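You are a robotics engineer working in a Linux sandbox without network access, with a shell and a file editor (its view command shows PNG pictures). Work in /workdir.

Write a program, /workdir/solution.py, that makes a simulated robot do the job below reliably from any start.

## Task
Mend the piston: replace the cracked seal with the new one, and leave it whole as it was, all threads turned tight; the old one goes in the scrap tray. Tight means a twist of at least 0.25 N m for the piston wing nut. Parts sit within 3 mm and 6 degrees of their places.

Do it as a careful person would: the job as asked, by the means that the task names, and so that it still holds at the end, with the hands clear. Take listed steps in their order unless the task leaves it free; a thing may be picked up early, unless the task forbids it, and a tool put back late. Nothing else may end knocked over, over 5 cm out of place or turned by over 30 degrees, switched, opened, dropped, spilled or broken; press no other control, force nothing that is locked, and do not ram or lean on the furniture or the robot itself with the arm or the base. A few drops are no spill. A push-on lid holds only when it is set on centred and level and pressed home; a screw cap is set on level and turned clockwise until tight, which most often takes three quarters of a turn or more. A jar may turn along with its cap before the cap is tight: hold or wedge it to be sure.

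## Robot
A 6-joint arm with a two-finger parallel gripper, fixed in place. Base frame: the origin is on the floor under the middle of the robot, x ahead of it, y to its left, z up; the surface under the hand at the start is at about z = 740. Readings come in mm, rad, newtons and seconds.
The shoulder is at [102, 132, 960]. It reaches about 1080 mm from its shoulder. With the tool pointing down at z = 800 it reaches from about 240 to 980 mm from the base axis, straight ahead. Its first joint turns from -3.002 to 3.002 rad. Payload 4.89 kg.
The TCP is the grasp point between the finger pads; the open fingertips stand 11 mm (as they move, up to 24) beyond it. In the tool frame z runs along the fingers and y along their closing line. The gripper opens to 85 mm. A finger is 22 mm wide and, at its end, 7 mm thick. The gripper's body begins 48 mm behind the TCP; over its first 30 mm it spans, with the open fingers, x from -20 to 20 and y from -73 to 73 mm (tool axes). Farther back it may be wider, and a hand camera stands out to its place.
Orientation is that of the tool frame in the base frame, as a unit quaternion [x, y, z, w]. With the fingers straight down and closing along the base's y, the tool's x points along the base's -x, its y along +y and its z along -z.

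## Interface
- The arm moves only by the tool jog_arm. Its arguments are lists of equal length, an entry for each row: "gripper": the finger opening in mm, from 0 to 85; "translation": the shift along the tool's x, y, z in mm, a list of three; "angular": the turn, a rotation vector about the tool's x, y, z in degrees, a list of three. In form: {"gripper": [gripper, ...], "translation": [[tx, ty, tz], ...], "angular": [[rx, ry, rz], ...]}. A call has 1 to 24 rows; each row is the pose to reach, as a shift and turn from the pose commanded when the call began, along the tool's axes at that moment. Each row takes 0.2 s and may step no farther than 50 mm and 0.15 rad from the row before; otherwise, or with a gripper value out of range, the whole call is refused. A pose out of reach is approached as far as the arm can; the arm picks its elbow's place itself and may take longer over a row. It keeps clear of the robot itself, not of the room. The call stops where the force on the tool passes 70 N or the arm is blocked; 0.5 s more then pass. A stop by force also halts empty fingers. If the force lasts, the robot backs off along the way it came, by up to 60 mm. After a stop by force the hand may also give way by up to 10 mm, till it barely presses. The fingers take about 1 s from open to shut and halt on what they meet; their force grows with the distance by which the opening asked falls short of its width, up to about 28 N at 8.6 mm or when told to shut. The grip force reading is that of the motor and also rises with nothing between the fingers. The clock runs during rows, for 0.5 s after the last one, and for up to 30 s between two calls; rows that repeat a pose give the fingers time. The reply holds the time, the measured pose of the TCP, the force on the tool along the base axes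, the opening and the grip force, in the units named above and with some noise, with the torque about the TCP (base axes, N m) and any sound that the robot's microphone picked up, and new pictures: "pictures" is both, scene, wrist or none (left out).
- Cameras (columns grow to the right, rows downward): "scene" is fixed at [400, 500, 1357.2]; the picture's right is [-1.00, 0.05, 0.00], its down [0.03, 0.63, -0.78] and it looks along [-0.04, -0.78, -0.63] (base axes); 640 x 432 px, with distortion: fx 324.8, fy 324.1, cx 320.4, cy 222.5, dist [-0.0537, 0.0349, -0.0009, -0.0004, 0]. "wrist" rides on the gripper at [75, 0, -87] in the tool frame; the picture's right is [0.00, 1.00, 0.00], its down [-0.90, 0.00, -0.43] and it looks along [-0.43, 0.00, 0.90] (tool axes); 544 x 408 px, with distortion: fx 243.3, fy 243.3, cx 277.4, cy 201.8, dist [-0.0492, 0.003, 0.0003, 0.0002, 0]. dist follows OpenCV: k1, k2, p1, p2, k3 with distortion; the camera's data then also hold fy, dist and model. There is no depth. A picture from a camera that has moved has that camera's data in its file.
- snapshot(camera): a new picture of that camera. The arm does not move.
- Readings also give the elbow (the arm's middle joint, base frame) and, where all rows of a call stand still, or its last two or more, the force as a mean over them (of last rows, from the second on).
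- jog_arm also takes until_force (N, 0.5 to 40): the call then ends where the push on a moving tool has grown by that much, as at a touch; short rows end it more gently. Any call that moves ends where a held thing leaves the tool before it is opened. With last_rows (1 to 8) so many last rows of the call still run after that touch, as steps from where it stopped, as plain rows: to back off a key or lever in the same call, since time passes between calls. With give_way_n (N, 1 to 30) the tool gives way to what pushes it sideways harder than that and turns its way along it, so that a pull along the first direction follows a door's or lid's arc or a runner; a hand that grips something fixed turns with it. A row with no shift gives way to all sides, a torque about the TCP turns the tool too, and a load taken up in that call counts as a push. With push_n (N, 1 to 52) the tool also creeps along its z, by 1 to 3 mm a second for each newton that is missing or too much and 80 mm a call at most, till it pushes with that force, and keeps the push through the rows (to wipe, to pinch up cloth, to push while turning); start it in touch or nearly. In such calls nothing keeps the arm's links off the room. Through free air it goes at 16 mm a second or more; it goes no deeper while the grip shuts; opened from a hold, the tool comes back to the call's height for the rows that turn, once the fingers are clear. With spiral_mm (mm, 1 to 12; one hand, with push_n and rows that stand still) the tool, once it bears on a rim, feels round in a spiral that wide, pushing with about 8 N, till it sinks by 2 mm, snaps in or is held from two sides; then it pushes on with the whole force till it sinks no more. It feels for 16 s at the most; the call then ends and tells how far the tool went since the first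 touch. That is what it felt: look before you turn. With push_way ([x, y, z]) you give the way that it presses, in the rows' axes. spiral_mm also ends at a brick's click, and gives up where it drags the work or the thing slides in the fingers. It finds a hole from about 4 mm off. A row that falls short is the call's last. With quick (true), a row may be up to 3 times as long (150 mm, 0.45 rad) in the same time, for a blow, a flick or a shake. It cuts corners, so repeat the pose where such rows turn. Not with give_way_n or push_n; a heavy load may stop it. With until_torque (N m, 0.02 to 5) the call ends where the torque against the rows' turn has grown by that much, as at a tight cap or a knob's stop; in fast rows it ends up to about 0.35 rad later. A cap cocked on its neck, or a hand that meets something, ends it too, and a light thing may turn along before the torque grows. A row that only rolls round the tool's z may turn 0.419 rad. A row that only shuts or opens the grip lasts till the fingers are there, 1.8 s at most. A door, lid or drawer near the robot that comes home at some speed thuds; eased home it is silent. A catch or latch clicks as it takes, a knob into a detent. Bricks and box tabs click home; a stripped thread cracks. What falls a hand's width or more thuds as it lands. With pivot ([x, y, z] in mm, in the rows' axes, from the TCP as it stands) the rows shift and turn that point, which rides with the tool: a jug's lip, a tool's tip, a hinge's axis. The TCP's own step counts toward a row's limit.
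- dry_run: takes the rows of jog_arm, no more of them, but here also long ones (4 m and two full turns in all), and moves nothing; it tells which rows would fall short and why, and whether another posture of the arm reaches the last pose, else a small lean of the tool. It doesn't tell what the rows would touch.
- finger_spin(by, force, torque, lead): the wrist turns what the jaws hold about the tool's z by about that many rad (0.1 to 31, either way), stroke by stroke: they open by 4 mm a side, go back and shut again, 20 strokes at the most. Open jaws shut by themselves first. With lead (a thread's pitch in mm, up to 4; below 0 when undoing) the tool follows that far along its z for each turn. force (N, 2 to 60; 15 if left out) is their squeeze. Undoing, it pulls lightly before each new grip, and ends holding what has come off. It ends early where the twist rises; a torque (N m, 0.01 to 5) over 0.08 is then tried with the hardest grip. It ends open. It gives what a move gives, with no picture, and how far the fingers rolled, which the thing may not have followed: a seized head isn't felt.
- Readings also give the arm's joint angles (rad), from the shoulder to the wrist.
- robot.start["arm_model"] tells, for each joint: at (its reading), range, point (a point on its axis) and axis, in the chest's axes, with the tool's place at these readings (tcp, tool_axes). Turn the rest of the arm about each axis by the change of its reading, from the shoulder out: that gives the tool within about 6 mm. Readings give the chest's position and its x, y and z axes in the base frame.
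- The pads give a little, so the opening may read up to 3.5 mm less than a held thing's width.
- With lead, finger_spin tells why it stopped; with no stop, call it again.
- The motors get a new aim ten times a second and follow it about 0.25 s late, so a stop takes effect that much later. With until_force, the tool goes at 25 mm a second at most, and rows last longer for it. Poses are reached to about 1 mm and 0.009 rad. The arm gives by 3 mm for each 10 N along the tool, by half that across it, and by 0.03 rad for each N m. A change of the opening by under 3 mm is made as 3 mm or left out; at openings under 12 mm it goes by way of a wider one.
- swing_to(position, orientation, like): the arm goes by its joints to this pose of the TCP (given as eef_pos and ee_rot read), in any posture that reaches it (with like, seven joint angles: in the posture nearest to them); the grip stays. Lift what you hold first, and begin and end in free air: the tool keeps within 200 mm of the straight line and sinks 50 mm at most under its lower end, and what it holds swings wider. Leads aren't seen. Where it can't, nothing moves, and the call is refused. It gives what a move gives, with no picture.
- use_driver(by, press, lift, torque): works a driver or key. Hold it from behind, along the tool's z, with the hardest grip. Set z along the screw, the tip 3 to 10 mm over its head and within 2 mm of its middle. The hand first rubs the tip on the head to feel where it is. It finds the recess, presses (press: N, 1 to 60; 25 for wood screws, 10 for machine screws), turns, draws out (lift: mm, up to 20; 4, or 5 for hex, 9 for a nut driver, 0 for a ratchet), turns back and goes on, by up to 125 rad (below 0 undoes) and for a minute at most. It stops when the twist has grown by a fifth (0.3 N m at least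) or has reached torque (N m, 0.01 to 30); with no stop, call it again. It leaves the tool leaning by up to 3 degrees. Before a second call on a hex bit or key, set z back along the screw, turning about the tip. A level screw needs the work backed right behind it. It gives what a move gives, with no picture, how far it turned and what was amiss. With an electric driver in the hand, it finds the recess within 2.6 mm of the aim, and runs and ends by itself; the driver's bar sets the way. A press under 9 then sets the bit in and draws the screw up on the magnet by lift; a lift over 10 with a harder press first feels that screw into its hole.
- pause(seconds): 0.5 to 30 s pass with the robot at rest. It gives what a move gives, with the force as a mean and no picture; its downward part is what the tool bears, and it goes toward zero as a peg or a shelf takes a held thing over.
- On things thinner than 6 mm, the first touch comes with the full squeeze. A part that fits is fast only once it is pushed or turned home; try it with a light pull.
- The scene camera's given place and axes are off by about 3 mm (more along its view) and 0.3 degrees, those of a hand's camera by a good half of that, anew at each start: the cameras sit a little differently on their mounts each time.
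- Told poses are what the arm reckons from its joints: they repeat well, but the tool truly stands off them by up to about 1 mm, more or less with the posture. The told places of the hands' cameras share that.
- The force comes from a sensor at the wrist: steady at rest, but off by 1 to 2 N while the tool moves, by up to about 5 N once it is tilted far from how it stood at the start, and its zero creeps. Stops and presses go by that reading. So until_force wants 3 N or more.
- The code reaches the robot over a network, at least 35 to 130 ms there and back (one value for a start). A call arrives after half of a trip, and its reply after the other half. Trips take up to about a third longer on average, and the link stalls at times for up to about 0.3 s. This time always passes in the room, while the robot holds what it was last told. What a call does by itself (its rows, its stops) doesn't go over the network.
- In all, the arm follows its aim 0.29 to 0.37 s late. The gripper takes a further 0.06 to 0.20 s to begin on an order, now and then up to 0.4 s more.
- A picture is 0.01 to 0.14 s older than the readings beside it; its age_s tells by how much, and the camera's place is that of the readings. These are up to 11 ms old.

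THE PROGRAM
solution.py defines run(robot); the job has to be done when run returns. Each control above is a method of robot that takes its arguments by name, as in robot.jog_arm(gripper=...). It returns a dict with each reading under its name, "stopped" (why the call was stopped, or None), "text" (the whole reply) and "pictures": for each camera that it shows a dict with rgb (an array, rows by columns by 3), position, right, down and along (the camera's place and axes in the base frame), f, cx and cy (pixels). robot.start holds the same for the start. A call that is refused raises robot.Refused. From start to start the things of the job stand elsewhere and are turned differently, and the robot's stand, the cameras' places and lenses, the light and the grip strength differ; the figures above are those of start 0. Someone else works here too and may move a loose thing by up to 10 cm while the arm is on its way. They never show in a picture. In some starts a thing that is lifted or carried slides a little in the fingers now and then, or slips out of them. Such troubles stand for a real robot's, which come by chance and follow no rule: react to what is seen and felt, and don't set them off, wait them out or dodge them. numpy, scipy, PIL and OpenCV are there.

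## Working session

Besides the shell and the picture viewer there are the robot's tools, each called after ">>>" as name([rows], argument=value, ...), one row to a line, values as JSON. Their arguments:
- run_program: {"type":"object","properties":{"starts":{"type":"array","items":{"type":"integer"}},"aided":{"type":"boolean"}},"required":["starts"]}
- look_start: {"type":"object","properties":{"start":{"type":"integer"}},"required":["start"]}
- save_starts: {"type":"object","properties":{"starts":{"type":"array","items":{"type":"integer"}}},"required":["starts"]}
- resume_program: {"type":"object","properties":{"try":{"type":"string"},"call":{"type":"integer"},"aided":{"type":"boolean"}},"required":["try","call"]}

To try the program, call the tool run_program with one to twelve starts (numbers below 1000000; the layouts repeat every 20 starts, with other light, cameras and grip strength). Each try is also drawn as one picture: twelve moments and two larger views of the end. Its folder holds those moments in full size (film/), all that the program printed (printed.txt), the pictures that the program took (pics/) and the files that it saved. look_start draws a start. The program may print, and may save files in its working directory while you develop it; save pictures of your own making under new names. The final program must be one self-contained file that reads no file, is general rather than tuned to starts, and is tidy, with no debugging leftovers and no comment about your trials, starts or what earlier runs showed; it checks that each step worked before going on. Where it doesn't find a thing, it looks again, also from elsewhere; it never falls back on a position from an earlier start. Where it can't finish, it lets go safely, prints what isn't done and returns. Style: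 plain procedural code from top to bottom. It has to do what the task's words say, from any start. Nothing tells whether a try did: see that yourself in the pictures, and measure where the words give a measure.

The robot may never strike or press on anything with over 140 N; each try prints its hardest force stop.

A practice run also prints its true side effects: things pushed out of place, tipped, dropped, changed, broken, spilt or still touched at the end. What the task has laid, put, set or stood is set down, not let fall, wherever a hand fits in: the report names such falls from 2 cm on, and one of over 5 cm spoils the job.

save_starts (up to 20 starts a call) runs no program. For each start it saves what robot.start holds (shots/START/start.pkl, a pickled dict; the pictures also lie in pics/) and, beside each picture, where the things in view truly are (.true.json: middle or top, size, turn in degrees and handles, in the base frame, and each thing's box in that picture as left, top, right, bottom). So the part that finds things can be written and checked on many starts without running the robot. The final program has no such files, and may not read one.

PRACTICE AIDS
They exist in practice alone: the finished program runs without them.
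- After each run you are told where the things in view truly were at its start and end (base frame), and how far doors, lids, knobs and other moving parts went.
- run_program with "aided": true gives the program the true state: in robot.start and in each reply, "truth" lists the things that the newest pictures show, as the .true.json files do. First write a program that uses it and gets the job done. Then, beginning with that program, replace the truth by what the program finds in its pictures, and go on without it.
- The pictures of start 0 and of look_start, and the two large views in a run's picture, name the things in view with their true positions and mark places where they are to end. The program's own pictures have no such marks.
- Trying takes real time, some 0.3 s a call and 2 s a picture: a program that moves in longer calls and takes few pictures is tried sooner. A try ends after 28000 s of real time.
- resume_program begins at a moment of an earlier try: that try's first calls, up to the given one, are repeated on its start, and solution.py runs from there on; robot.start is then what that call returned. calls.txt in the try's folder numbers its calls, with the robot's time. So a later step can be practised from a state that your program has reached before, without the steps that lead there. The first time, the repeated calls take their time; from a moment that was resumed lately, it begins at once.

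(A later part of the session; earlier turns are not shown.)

>>> run_program(starts=[312,313,314,315,316,317,318,319,90423,33185,640871,7560])

```text
start 312: the program ran to its end; ended at 680 s after 336 calls; force stops 0; side effects: none; picture: runs/045_start312/film.png
truly, at the start (base frame, mm): seal middle [689.0, -89.0, 747.0], turned -126.0 degrees; piston spacer middle [750.0, -250.0, 841.0], turned -90.0 degrees; seal middle [750.0, -250.0, 850.0], turned -90.0 degrees; brass follower middle [750.0, -250.0, 862.0], turned -90.0 degrees; piston wing nut middle [750.0, -250.0, 878.0], turned -90.0 degrees; cracked seal middle [750.0, -250.0, 822.0], turned -90.0 degrees; scrap top [842.0, -345.0, 744.0], turned -79.0 degrees
truly, at the end (base frame, mm): seal middle [751.0, -250.0, 822.0], turned -104.0 degrees; piston spacer middle [751.0, -251.0, 841.0], turned -102.0 degrees; seal middle [751.0, -251.0, 850.0], turned -102.0 degrees; brass follower middle [750.0, -251.0, 862.0], turned -90.0 degrees; piston wing nut middle [750.0, -250.0, 878.0], turned 99.0 degrees; cracked seal middle [843.0, -344.0, 751.0], turned -82.0 degrees; scrap top [842.0, -345.0, 744.0], turned -79.0 degrees; scrap tray middle [842.0, -345.0, 753.0], turned -79.0 degrees; pump piston leaflet middle [1022.0, -238.0, 873.0], turned -91.0 degrees; lettered back board middle [775.0, -692.0, 794.0], turned 0.0 degrees
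The piston is mended.

start 313: the program ran to its end; ended at 814 s after 407 calls; force stops 0; side effects: none; picture: runs/045_start313/film.png
truly, at the start (base frame, mm): seal middle [661.0, -102.0, 747.0], turned -119.0 degrees; piston spacer middle [700.0, -200.0, 841.0], turned -90.0 degrees; seal middle [700.0, -200.0, 850.0], turned -90.0 degrees; brass follower middle [700.0, -200.0, 862.0], turned -90.0 degrees; piston wing nut middle [700.0, -200.0, 878.0], turned -90.0 degrees; cracked seal middle [700.0, -200.0, 822.0], turned -90.0 degrees; scrap top [743.0, -369.0, 744.0], turned -62.0 degrees
truly, at the end (base frame, mm): seal middle [701.0, -200.0, 822.0], turned -106.0 degrees; piston spacer middle [700.0, -200.0, 841.0], turned -125.0 degrees; seal middle [701.0, -200.0, 850.0], turned -78.0 degrees; brass follower middle [700.0, -200.0, 862.0], turned -90.0 degrees; piston wing nut middle [700.0, -200.0, 878.0], turned 90.0 degrees; cracked seal middle [745.0, -367.0, 751.0], turned -66.0 degrees; scrap top [743.0, -369.0, 744.0], turned -62.0 degrees; scrap tray middle [743.0, -369.0, 753.0], turned -62.0 degrees; pump piston leaflet middle [979.0, -226.0, 873.0], turned -91.0 degrees; lettered back board middle [725.0, -642.0, 794.0], turned 0.0 degrees; sloping side board middle [725.0, -680.0, 785.0], turned 0.0 degrees; board holder middle [725.0, -680.0, 754.0], turned 0.0 degrees; post knob middle [570.0, -645.0, 753.0], turned -90.0 degrees; sloping side board middle [725.0, -718.0, 785.0], turned 0.0 degrees
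Trying again: the seal is no longer where it was.
Trying again: the seal slipped out of the fingers.
Trying again: the wing nut has shifted in the fingers.
The piston is mended.

start 314: the program ran to its end; ended at 726 s after 368 calls; force stops 0; side effects: none; picture: runs/045_start314/film.png
truly, at the start (base frame, mm): seal middle [647.0, -228.0, 747.0], turned 159.0 degrees; piston spacer middle [700.0, -250.0, 841.0], turned -90.0 degrees; seal middle [700.0, -250.0, 850.0], turned -90.0 degrees; brass follower middle [700.0, -250.0, 862.0], turned -90.0 degrees; piston wing nut middle [700.0, -250.0, 878.0], turned -90.0 degrees; cracked seal middle [700.0, -250.0, 822.0], turned -90.0 degrees; scrap top [795.0, -361.0, 744.0], turned 177.0 degrees
truly, at the end (base frame, mm): seal middle [700.0, -251.0, 822.0], turned 90.0 degrees; piston spacer middle [700.0, -251.0, 841.0], turned -90.0 degrees; seal middle [700.0, -251.0, 850.0], turned -90.0 degrees; brass follower middle [700.0, -251.0, 862.0], turned -90.0 degrees; piston wing nut middle [700.0, -250.0, 878.0], turned 89.0 degrees; cracked seal middle [797.0, -360.0, 751.0], turned -106.0 degrees; scrap top [795.0, -361.0, 744.0], turned 177.0 degrees; scrap tray middle [795.0, -361.0, 753.0], turned 177.0 degrees; pump piston leaflet middle [1023.0, -313.0, 873.0], turned -102.0 degrees; lettered back board middle [725.0, -692.0, 794.0], turned 0.0 degrees
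The piston is mended.

start 315: the program ran to its end; ended at 718 s after 354 calls; force stops 0; side effects: none; picture: runs/045_start315/film.png
truly, at the start (base frame, mm): seal middle [502.0, -31.0, 747.0], turned 53.0 degrees; piston spacer middle [600.0, -200.0, 841.0], turned -90.0 degrees; seal middle [600.0, -200.0, 850.0], turned -90.0 degrees; brass follower middle [600.0, -200.0, 862.0], turned -90.0 degrees; piston wing nut middle [600.0, -200.0, 878.0], turned -90.0 degrees; cracked seal middle [600.0, -200.0, 822.0], turned -90.0 degrees; scrap top [697.0, -320.0, 744.0], turned -124.0 degrees; scrap tray middle [697.0, -320.0, 753.0], turned -124.0 degrees
truly, at the end (base frame, mm): seal middle [600.0, -200.0, 822.0], turned 39.0 degrees; piston spacer middle [600.0, -200.0, 841.0], turned -79.0 degrees; seal middle [600.0, -200.0, 850.0], turned -86.0 degrees; brass follower middle [600.0, -200.0, 862.0], turned -90.0 degrees; piston wing nut middle [600.0, -200.0, 878.0], turned -109.0 degrees; cracked seal middle [700.0, -318.0, 751.0], turned -130.0 degrees; scrap top [697.0, -320.0, 744.0], turned -124.0 degrees; scrap tray middle [697.0, -320.0, 753.0], turned -124.0 degrees; pump piston leaflet middle [935.0, -307.0, 873.0], turned -87.0 degrees; lettered back board middle [625.0, -642.0, 794.0], turned 0.0 degrees; sloping side board middle [625.0, -680.0, 785.0], turned 0.0 degrees
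Trying again: the wing nut slipped out of the fingers.
The piston is mended.

start 316: the program ran to its end; ended at 658 s after 340 calls; force stops 0; side effects: none; picture: runs/045_start316/film.png
truly, at the start (base frame, mm): seal middle [735.0, -86.0, 747.0], turned 72.0 degrees; piston spacer middle [750.0, -200.0, 841.0], turned -90.0 degrees; seal middle [750.0, -200.0, 850.0], turned -90.0 degrees; brass follower middle [750.0, -200.0, 862.0], turned -90.0 degrees; piston wing nut middle [750.0, -200.0, 878.0], turned -90.0 degrees; cracked seal middle [750.0, -200.0, 822.0], turned -90.0 degrees; scrap top [772.0, -376.0, 744.0], turned -114.0 degrees
truly, at the end (base frame, mm): seal middle [751.0, -199.0, 822.0], turned 63.0 degrees; piston spacer middle [750.0, -200.0, 841.0], turned -91.0 degrees; seal middle [751.0, -200.0, 850.0], turned -90.0 degrees; brass follower middle [750.0, -200.0, 862.0], turned -91.0 degrees; piston wing nut middle [750.0, -200.0, 878.0], turned 89.0 degrees; cracked seal middle [774.0, -374.0, 751.0], turned -124.0 degrees; scrap top [772.0, -376.0, 744.0], turned -114.0 degrees; scrap tray middle [772.0, -376.0, 753.0], turned -114.0 degrees; pump piston leaflet middle [1052.0, -271.0, 873.0], turned -94.0 degrees; lettered back board middle [775.0, -642.0, 794.0], turned 0.0 degrees; sloping side board middle [775.0, -680.0, 785.0], turned 0.0 degrees; board holder middle [775.0, -680.0, 754.0], turned 0.0 degrees; sloping side board middle [775.0, -718.0, 785.0], turned 0.0 degrees
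The piston is mended.

start 317: the program ran to its end; ended at 701 s after 338 calls; force stops 0; side effects: none; picture: runs/045_start317/film.png
truly, at the start (base frame, mm): seal middle [782.0, -61.0, 747.0], turned -27.0 degrees; piston spacer middle [800.0, -200.0, 841.0], turned -90.0 degrees; seal middle [800.0, -200.0, 850.0], turned -90.0 degrees; brass follower middle [800.0, -200.0, 862.0], turned -90.0 degrees; piston wing nut middle [800.0, -200.0, 878.0], turned -90.0 degrees; cracked seal middle [800.0, -200.0, 822.0], turned -90.0 degrees; scrap top [881.0, -268.0, 744.0], turned -112.0 degrees
truly, at the end (base frame, mm): seal middle [800.0, -201.0, 822.0], turned -49.0 degrees; piston spacer middle [801.0, -200.0, 841.0], turned -90.0 degrees; seal middle [800.0, -201.0, 850.0], turned -45.0 degrees; brass follower middle [801.0, -201.0, 862.0], turned -91.0 degrees; piston wing nut middle [800.0, -200.0, 878.0], turned 91.0 degrees; cracked seal middle [882.0, -266.0, 751.0], turned -47.0 degrees; scrap top [881.0, -268.0, 744.0], turned -112.0 degrees; scrap tray middle [881.0, -268.0, 753.0], turned -112.0 degrees; pump piston leaflet middle [1076.0, -190.0, 873.0], turned -89.0 degrees; lettered back board middle [825.0, -642.0, 794.0], turned 0.0 degrees
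The piston is mended.

start 318: the program ran to its end; ended at 688 s after 339 calls; force stops 0; side effects: none; picture: runs/045_start318/film.png
truly, at the start (base frame, mm): seal middle [624.0, 12.0, 747.0], turned 48.0 degrees; piston spacer middle [700.0, -100.0, 841.0], turned -90.0 degrees; seal middle [700.0, -100.0, 850.0], turned -90.0 degrees; brass follower middle [700.0, -100.0, 862.0], turned -90.0 degrees; piston wing nut middle [700.0, -100.0, 878.0], turned -90.0 degrees; cracked seal middle [700.0, -100.0, 822.0], turned -90.0 degrees; scrap top [700.0, -225.0, 744.0], turned 37.0 degrees
truly, at the end (base frame, mm): seal middle [701.0, -100.0, 822.0], turned 38.0 degrees; piston spacer middle [700.0, -99.0, 841.0], turned -91.0 degrees; seal middle [700.0, -100.0, 850.0], turned -90.0 degrees; brass follower middle [700.0, -100.0, 862.0], turned -92.0 degrees; piston wing nut middle [700.0, -100.0, 878.0], turned 97.0 degrees; cracked seal middle [702.0, -223.0, 751.0], turned -157.0 degrees; scrap top [700.0, -225.0, 744.0], turned 37.0 degrees; scrap tray middle [700.0, -225.0, 753.0], turned 37.0 degrees; pump piston leaflet middle [1018.0, -215.0, 873.0], turned -90.0 degrees; lettered back board middle [725.0, -542.0, 794.0], turned 0.0 degrees; post knob middle [570.0, -545.0, 753.0], turned -90.0 degrees; board holder middle [725.0, -580.0, 754.0], turned 0.0 degrees
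The piston is mended.

start 319: the program ran to its end; ended at 700 s after 333 calls; force stops 0; side effects: none; picture: runs/045_start319/film.png
truly, at the start (base frame, mm): seal middle [697.0, -46.0, 747.0], turned 116.0 degrees; piston spacer middle [750.0, -250.0, 841.0], turned -90.0 degrees; seal middle [750.0, -250.0, 850.0], turned -90.0 degrees; brass follower middle [750.0, -250.0, 862.0], turned -90.0 degrees; piston wing nut middle [750.0, -250.0, 878.0], turned -90.0 degrees; cracked seal middle [750.0, -250.0, 822.0], turned -90.0 degrees; scrap top [778.0, -432.0, 744.0], turned -70.0 degrees
truly, at the end (base frame, mm): seal middle [751.0, -250.0, 822.0], turned 101.0 degrees; piston spacer middle [751.0, -250.0, 841.0], turned -90.0 degrees; seal middle [751.0, -250.0, 850.0], turned -90.0 degrees; brass follower middle [751.0, -250.0, 862.0], turned -90.0 degrees; piston wing nut middle [750.0, -250.0, 878.0], turned 89.0 degrees; cracked seal middle [779.0, -431.0, 751.0], turned -77.0 degrees; scrap top [778.0, -432.0, 744.0], turned -70.0 degrees; scrap tray middle [778.0, -432.0, 753.0], turned -70.0 degrees; lettered back board middle [775.0, -692.0, 794.0], turned 0.0 degrees; pump piston leaflet middle [1074.0, -362.0, 873.0], turned -76.0 degrees; sloping side board middle [775.0, -730.0, 785.0], turned 0.0 degrees; board holder middle [775.0, -730.0, 754.0], turned 0.0 degrees; post knob middle [620.0, -695.0, 753.0], turned -90.0 degrees; sloping side board middle [775.0, -768.0, 785.0], turned 0.0 degrees; post knob middle [620.0, -755.0, 753.0], turned -90.0 degrees
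The piston is mended.

start 90423: the program ran to its end; ended at 843 s after 419 calls; force stops 0; side effects: none; picture: runs/045_start90423/film.png
truly, at the start (base frame, mm): seal middle [524.0, -94.0, 747.0], turned -144.0 degrees; piston spacer middle [600.0, -200.0, 841.0], turned -90.0 degrees; seal middle [600.0, -200.0, 850.0], turned -90.0 degrees; brass follower middle [600.0, -200.0, 862.0], turned -90.0 degrees; piston wing nut middle [600.0, -200.0, 878.0], turned -90.0 degrees; cracked seal middle [600.0, -200.0, 822.0], turned -90.0 degrees; scrap top [707.0, -224.0, 744.0], turned -101.0 degrees
truly, at the end (base frame, mm): seal middle [601.0, -201.0, 822.0], turned -153.0 degrees; piston spacer middle [600.0, -201.0, 841.0], turned -94.0 degrees; seal middle [600.0, -201.0, 850.0], turned -87.0 degrees; brass follower middle [600.0, -201.0, 862.0], turned -90.0 degrees; piston wing nut middle [600.0, -200.0, 878.0], turned 93.0 degrees; cracked seal middle [708.0, -222.0, 751.0], turned -32.0 degrees; scrap top [707.0, -224.0, 744.0], turned -101.0 degrees; scrap tray middle [707.0, -224.0, 753.0], turned -101.0 degrees; pump piston leaflet middle [933.0, -243.0, 873.0], turned -93.0 degrees
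Trying again: the wing nut slipped out of the fingers.
Trying again: the wing nut slipped out of the fingers.
Trying again: the wing nut slipped out of the fingers.
The piston is mended.

start 33185: the program ran to its end; ended at 875 s after 438 calls; force stops 0; side effects: none; picture: runs/045_start33185/film.png
truly, at the start (base frame, mm): seal middle [640.0, -178.0, 747.0], turned 34.0 degrees; piston spacer middle [700.0, -150.0, 841.0], turned -90.0 degrees; seal middle [700.0, -150.0, 850.0], turned -90.0 degrees; brass follower middle [700.0, -150.0, 862.0], turned -90.0 degrees; piston wing nut middle [700.0, -150.0, 878.0], turned -90.0 degrees; cracked seal middle [700.0, -150.0, 822.0], turned -90.0 degrees; scrap top [782.0, -199.0, 744.0], turned -93.0 degrees
truly, at the end (base frame, mm): seal middle [700.0, -151.0, 822.0], turned -20.0 degrees; piston spacer middle [700.0, -151.0, 841.0], turned 62.0 degrees; seal middle [701.0, -151.0, 850.0], turned -90.0 degrees; brass follower middle [700.0, -151.0, 862.0], turned -100.0 degrees; piston wing nut middle [700.0, -150.0, 878.0], turned 87.0 degrees; cracked seal middle [783.0, -196.0, 751.0], turned -32.0 degrees; scrap top [782.0, -199.0, 744.0], turned -93.0 degrees; scrap tray middle [782.0, -199.0, 753.0], turned -93.0 degrees; pump piston leaflet middle [1010.0, -225.0, 873.0], turned -108.0 degrees
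Trying again: the spacer slipped out of the fingers.
Trying again: the spacer slipped out of the fingers.
The piston is mended.

start 640871: the program ran to its end; ended at 701 s after 338 calls; force stops 0; side effects: none; picture: runs/045_start640871/film.png
truly, at the start (base frame, mm): seal middle [561.0, -641.0, 747.0], turned -98.0 degrees; piston spacer middle [495.0, -636.0, 841.0], turned -135.0 degrees; seal middle [495.0, -636.0, 850.0], turned -135.0 degrees; brass follower middle [495.0, -636.0, 862.0], turned -135.0 degrees; piston wing nut middle [495.0, -636.0, 878.0], turned -135.0 degrees; cracked seal middle [495.0, -636.0, 822.0], turned -135.0 degrees; scrap top [459.0, -814.0, 744.0], turned -144.0 degrees
truly, at the end (base frame, mm): seal middle [495.0, -637.0, 822.0], turned 34.0 degrees; piston spacer middle [495.0, -636.0, 841.0], turned -140.0 degrees; seal middle [495.0, -636.0, 850.0], turned -135.0 degrees; brass follower middle [495.0, -636.0, 862.0], turned -140.0 degrees; piston wing nut middle [495.0, -636.0, 878.0], turned 42.0 degrees; cracked seal middle [462.0, -813.0, 751.0], turned -143.0 degrees; scrap top [459.0, -814.0, 744.0], turned -144.0 degrees; scrap tray middle [459.0, -814.0, 753.0], turned -144.0 degrees; pump piston leaflet middle [738.0, -865.0, 873.0], turned -129.0 degrees; lettered back board middle [200.0, -967.0, 794.0], turned -45.0 degrees; sloping side board middle [173.0, -993.0, 785.0], turned -45.0 degrees; board holder middle [173.0, -993.0, 754.0], turned -45.0 degrees; sloping side board middle [146.0, -1020.0, 785.0], turned -45.0 degrees; post knob middle [88.0, -859.0, 753.0], turned -135.0 degrees
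The piston is mended.

start 7560: the program ran to its end; ended at 689 s after 333 calls; force stops 0; side effects: none; picture: runs/045_start7560/film.png
truly, at the start (base frame, mm): seal middle [492.0, 14.0, 747.0], turned 137.0 degrees; piston spacer middle [600.0, -150.0, 841.0], turned -90.0 degrees; seal middle [600.0, -150.0, 850.0], turned -90.0 degrees; brass follower middle [600.0, -150.0, 862.0], turned -90.0 degrees; piston wing nut middle [600.0, -150.0, 878.0], turned -90.0 degrees; cracked seal middle [600.0, -150.0, 822.0], turned -90.0 degrees; scrap top [493.0, -247.0, 744.0], turned -113.0 degrees
truly, at the end (base frame, mm): seal middle [601.0, -150.0, 822.0], turned 123.0 degrees; piston spacer middle [601.0, -150.0, 841.0], turned -92.0 degrees; seal middle [601.0, -150.0, 850.0], turned -90.0 degrees; brass follower middle [600.0, -149.0, 862.0], turned -91.0 degrees; piston wing nut middle [600.0, -150.0, 878.0], turned 96.0 degrees; cracked seal middle [496.0, -246.0, 751.0], turned -45.0 degrees; scrap top [493.0, -247.0, 744.0], turned -113.0 degrees; scrap tray middle [493.0, -247.0, 753.0], turned -113.0 degrees; lettered back board middle [625.0, -592.0, 794.0], turned 0.0 degrees; post knob middle [470.0, -595.0, 753.0], turned -90.0 degrees
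The piston is mended.
```

View /workdir/runs/045_start33185/film.png

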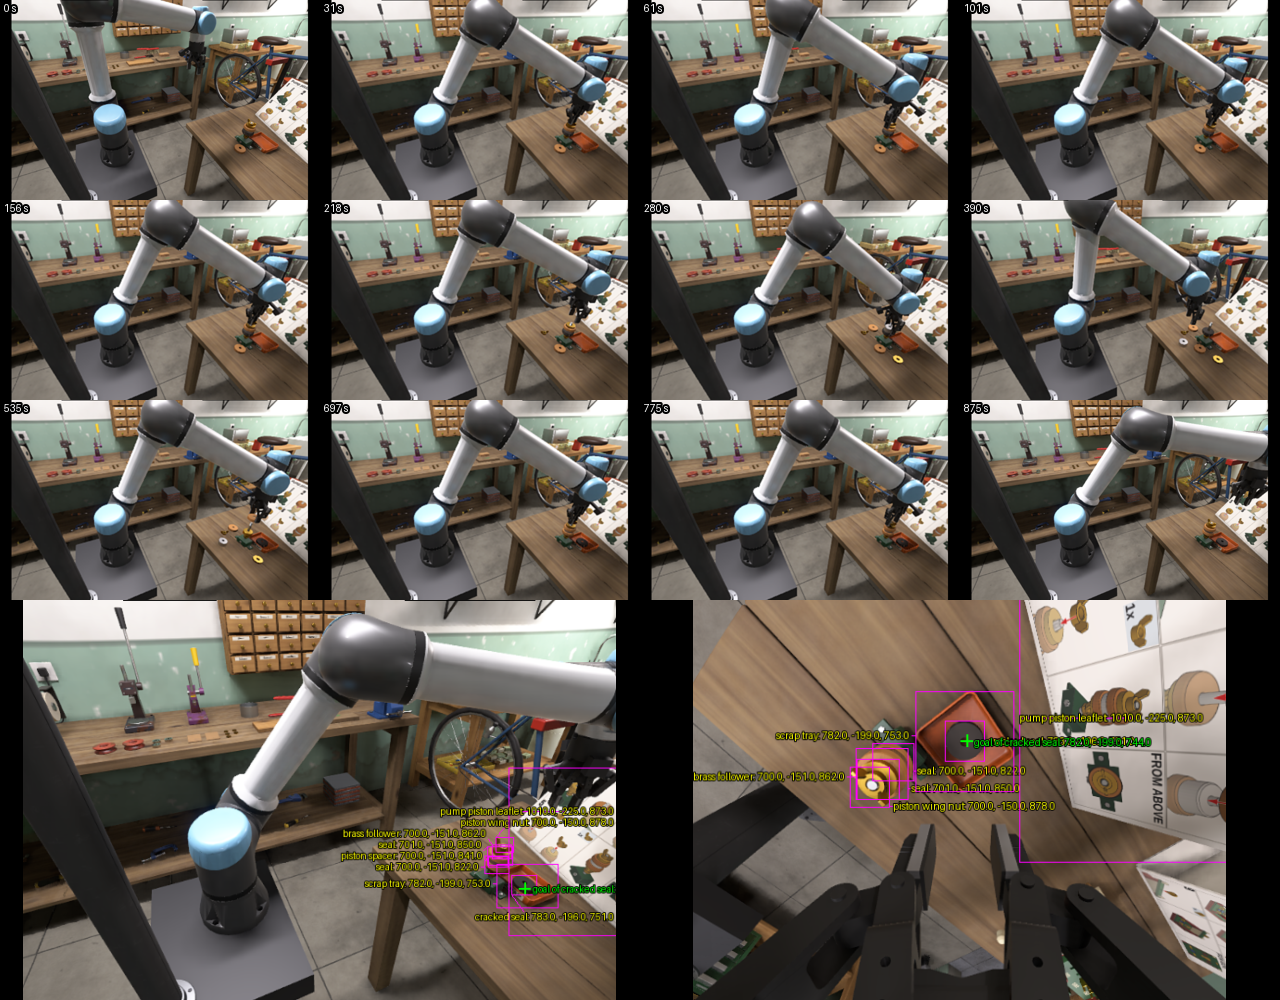

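View /workdir/runs/045_start90423/film.png

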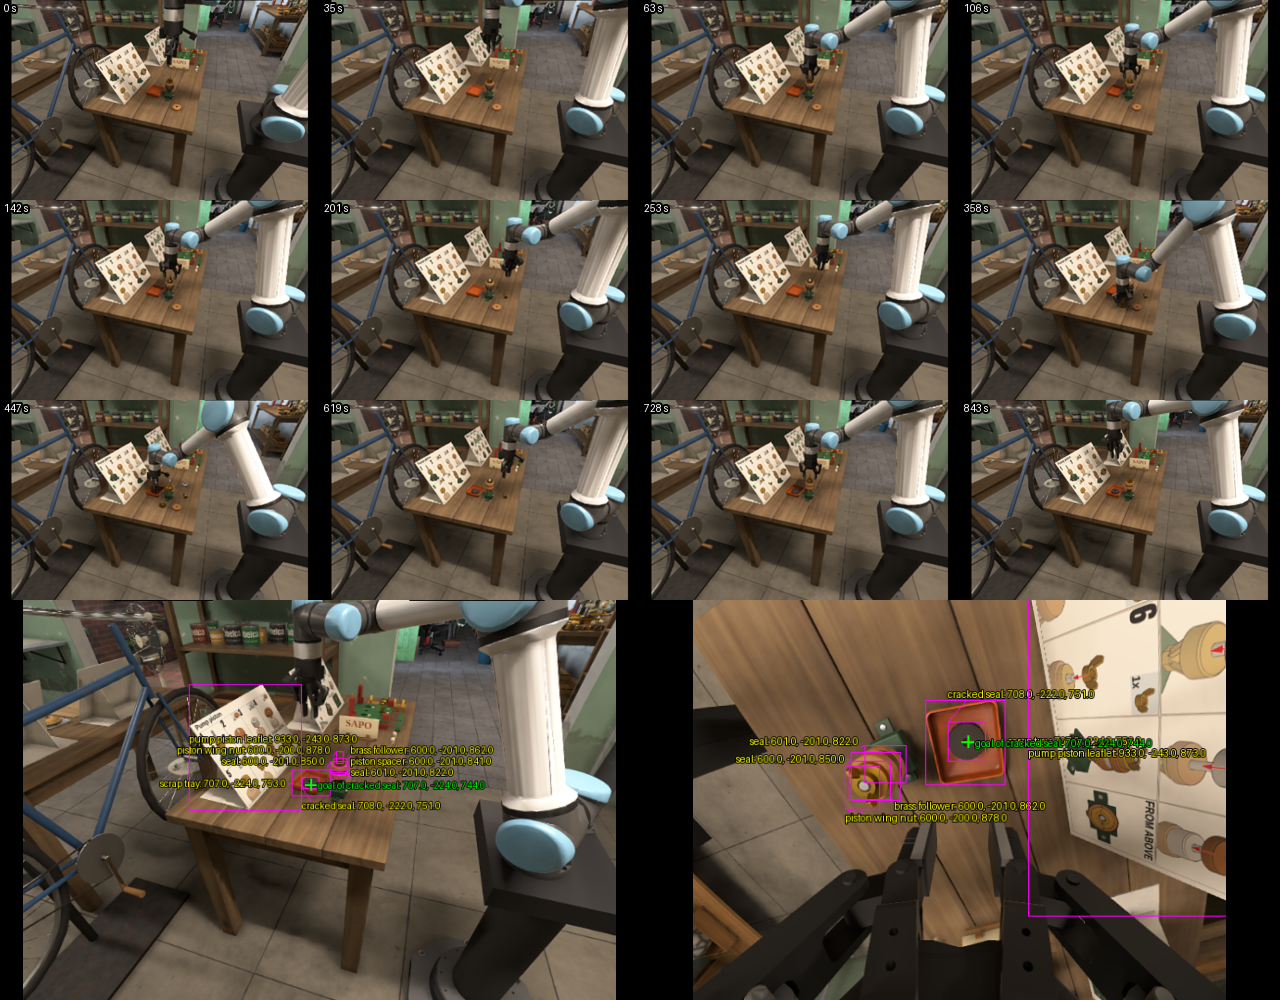

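```bash
cd /workdir && for d in runs/044_* runs/045_*; do cmp -s solution.py $d/solution.py || echo "differs: $d"; done
echo "tries: $(ls -d runs/044_* runs/045_* | wc -l)"
echo "mended: $(grep -l 'The piston is mended' runs/04[45]_*/printed.txt | wc -l)"
echo "tries with slips: $(grep -l 'slipped out' runs/04[45]_*/printed.txt | wc -l), slips: $(cat runs/04[45]_*/printed.txt | grep -c 'slipped out')"
echo "tries with shifts: $(grep -l 'shifted' runs/04[45]_*/printed.txt | wc -l)"
echo "tries with part not where left: $(grep -l 'no longer' runs/04[45]_*/printed.txt | wc -l)"
grep -nE "open\(|truth|pickle|import os|imwrite|savez" solution.py; tail -25 runs/045_start33185/calls.txt | cut -c1-200
```

```text
tries: 24
mended: 24
tries with slips: 8, slips: 17
tries with shifts: 3
tries with part not where left: 5
414 827.5 s jog_arm
415 827.5 s snapshot
416 830.1 s jog_arm
417 832.0 s jog_arm
418 833.5 s jog_arm
419 837.2 s jog_arm
420 838.1 s jog_arm
421 839.4 s jog_arm
422 841.9 s jog_arm
423 841.9 s snapshot
424 845.4 s jog_arm
425 845.5 s snapshot
426 850.2 s jog_arm
427 852.5 s jog_arm
428 852.5 s snapshot
429 857.9 s jog_arm
430 859.8 s jog_arm
431 859.8 s snapshot
432 864.5 s jog_arm
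433 868.0 s jog_arm
434 868.1 s snapshot
435 870.6 s jog_arm
436 870.6 s snapshot
437 873.8 s jog_arm
438 875.1 s jog_arm
```

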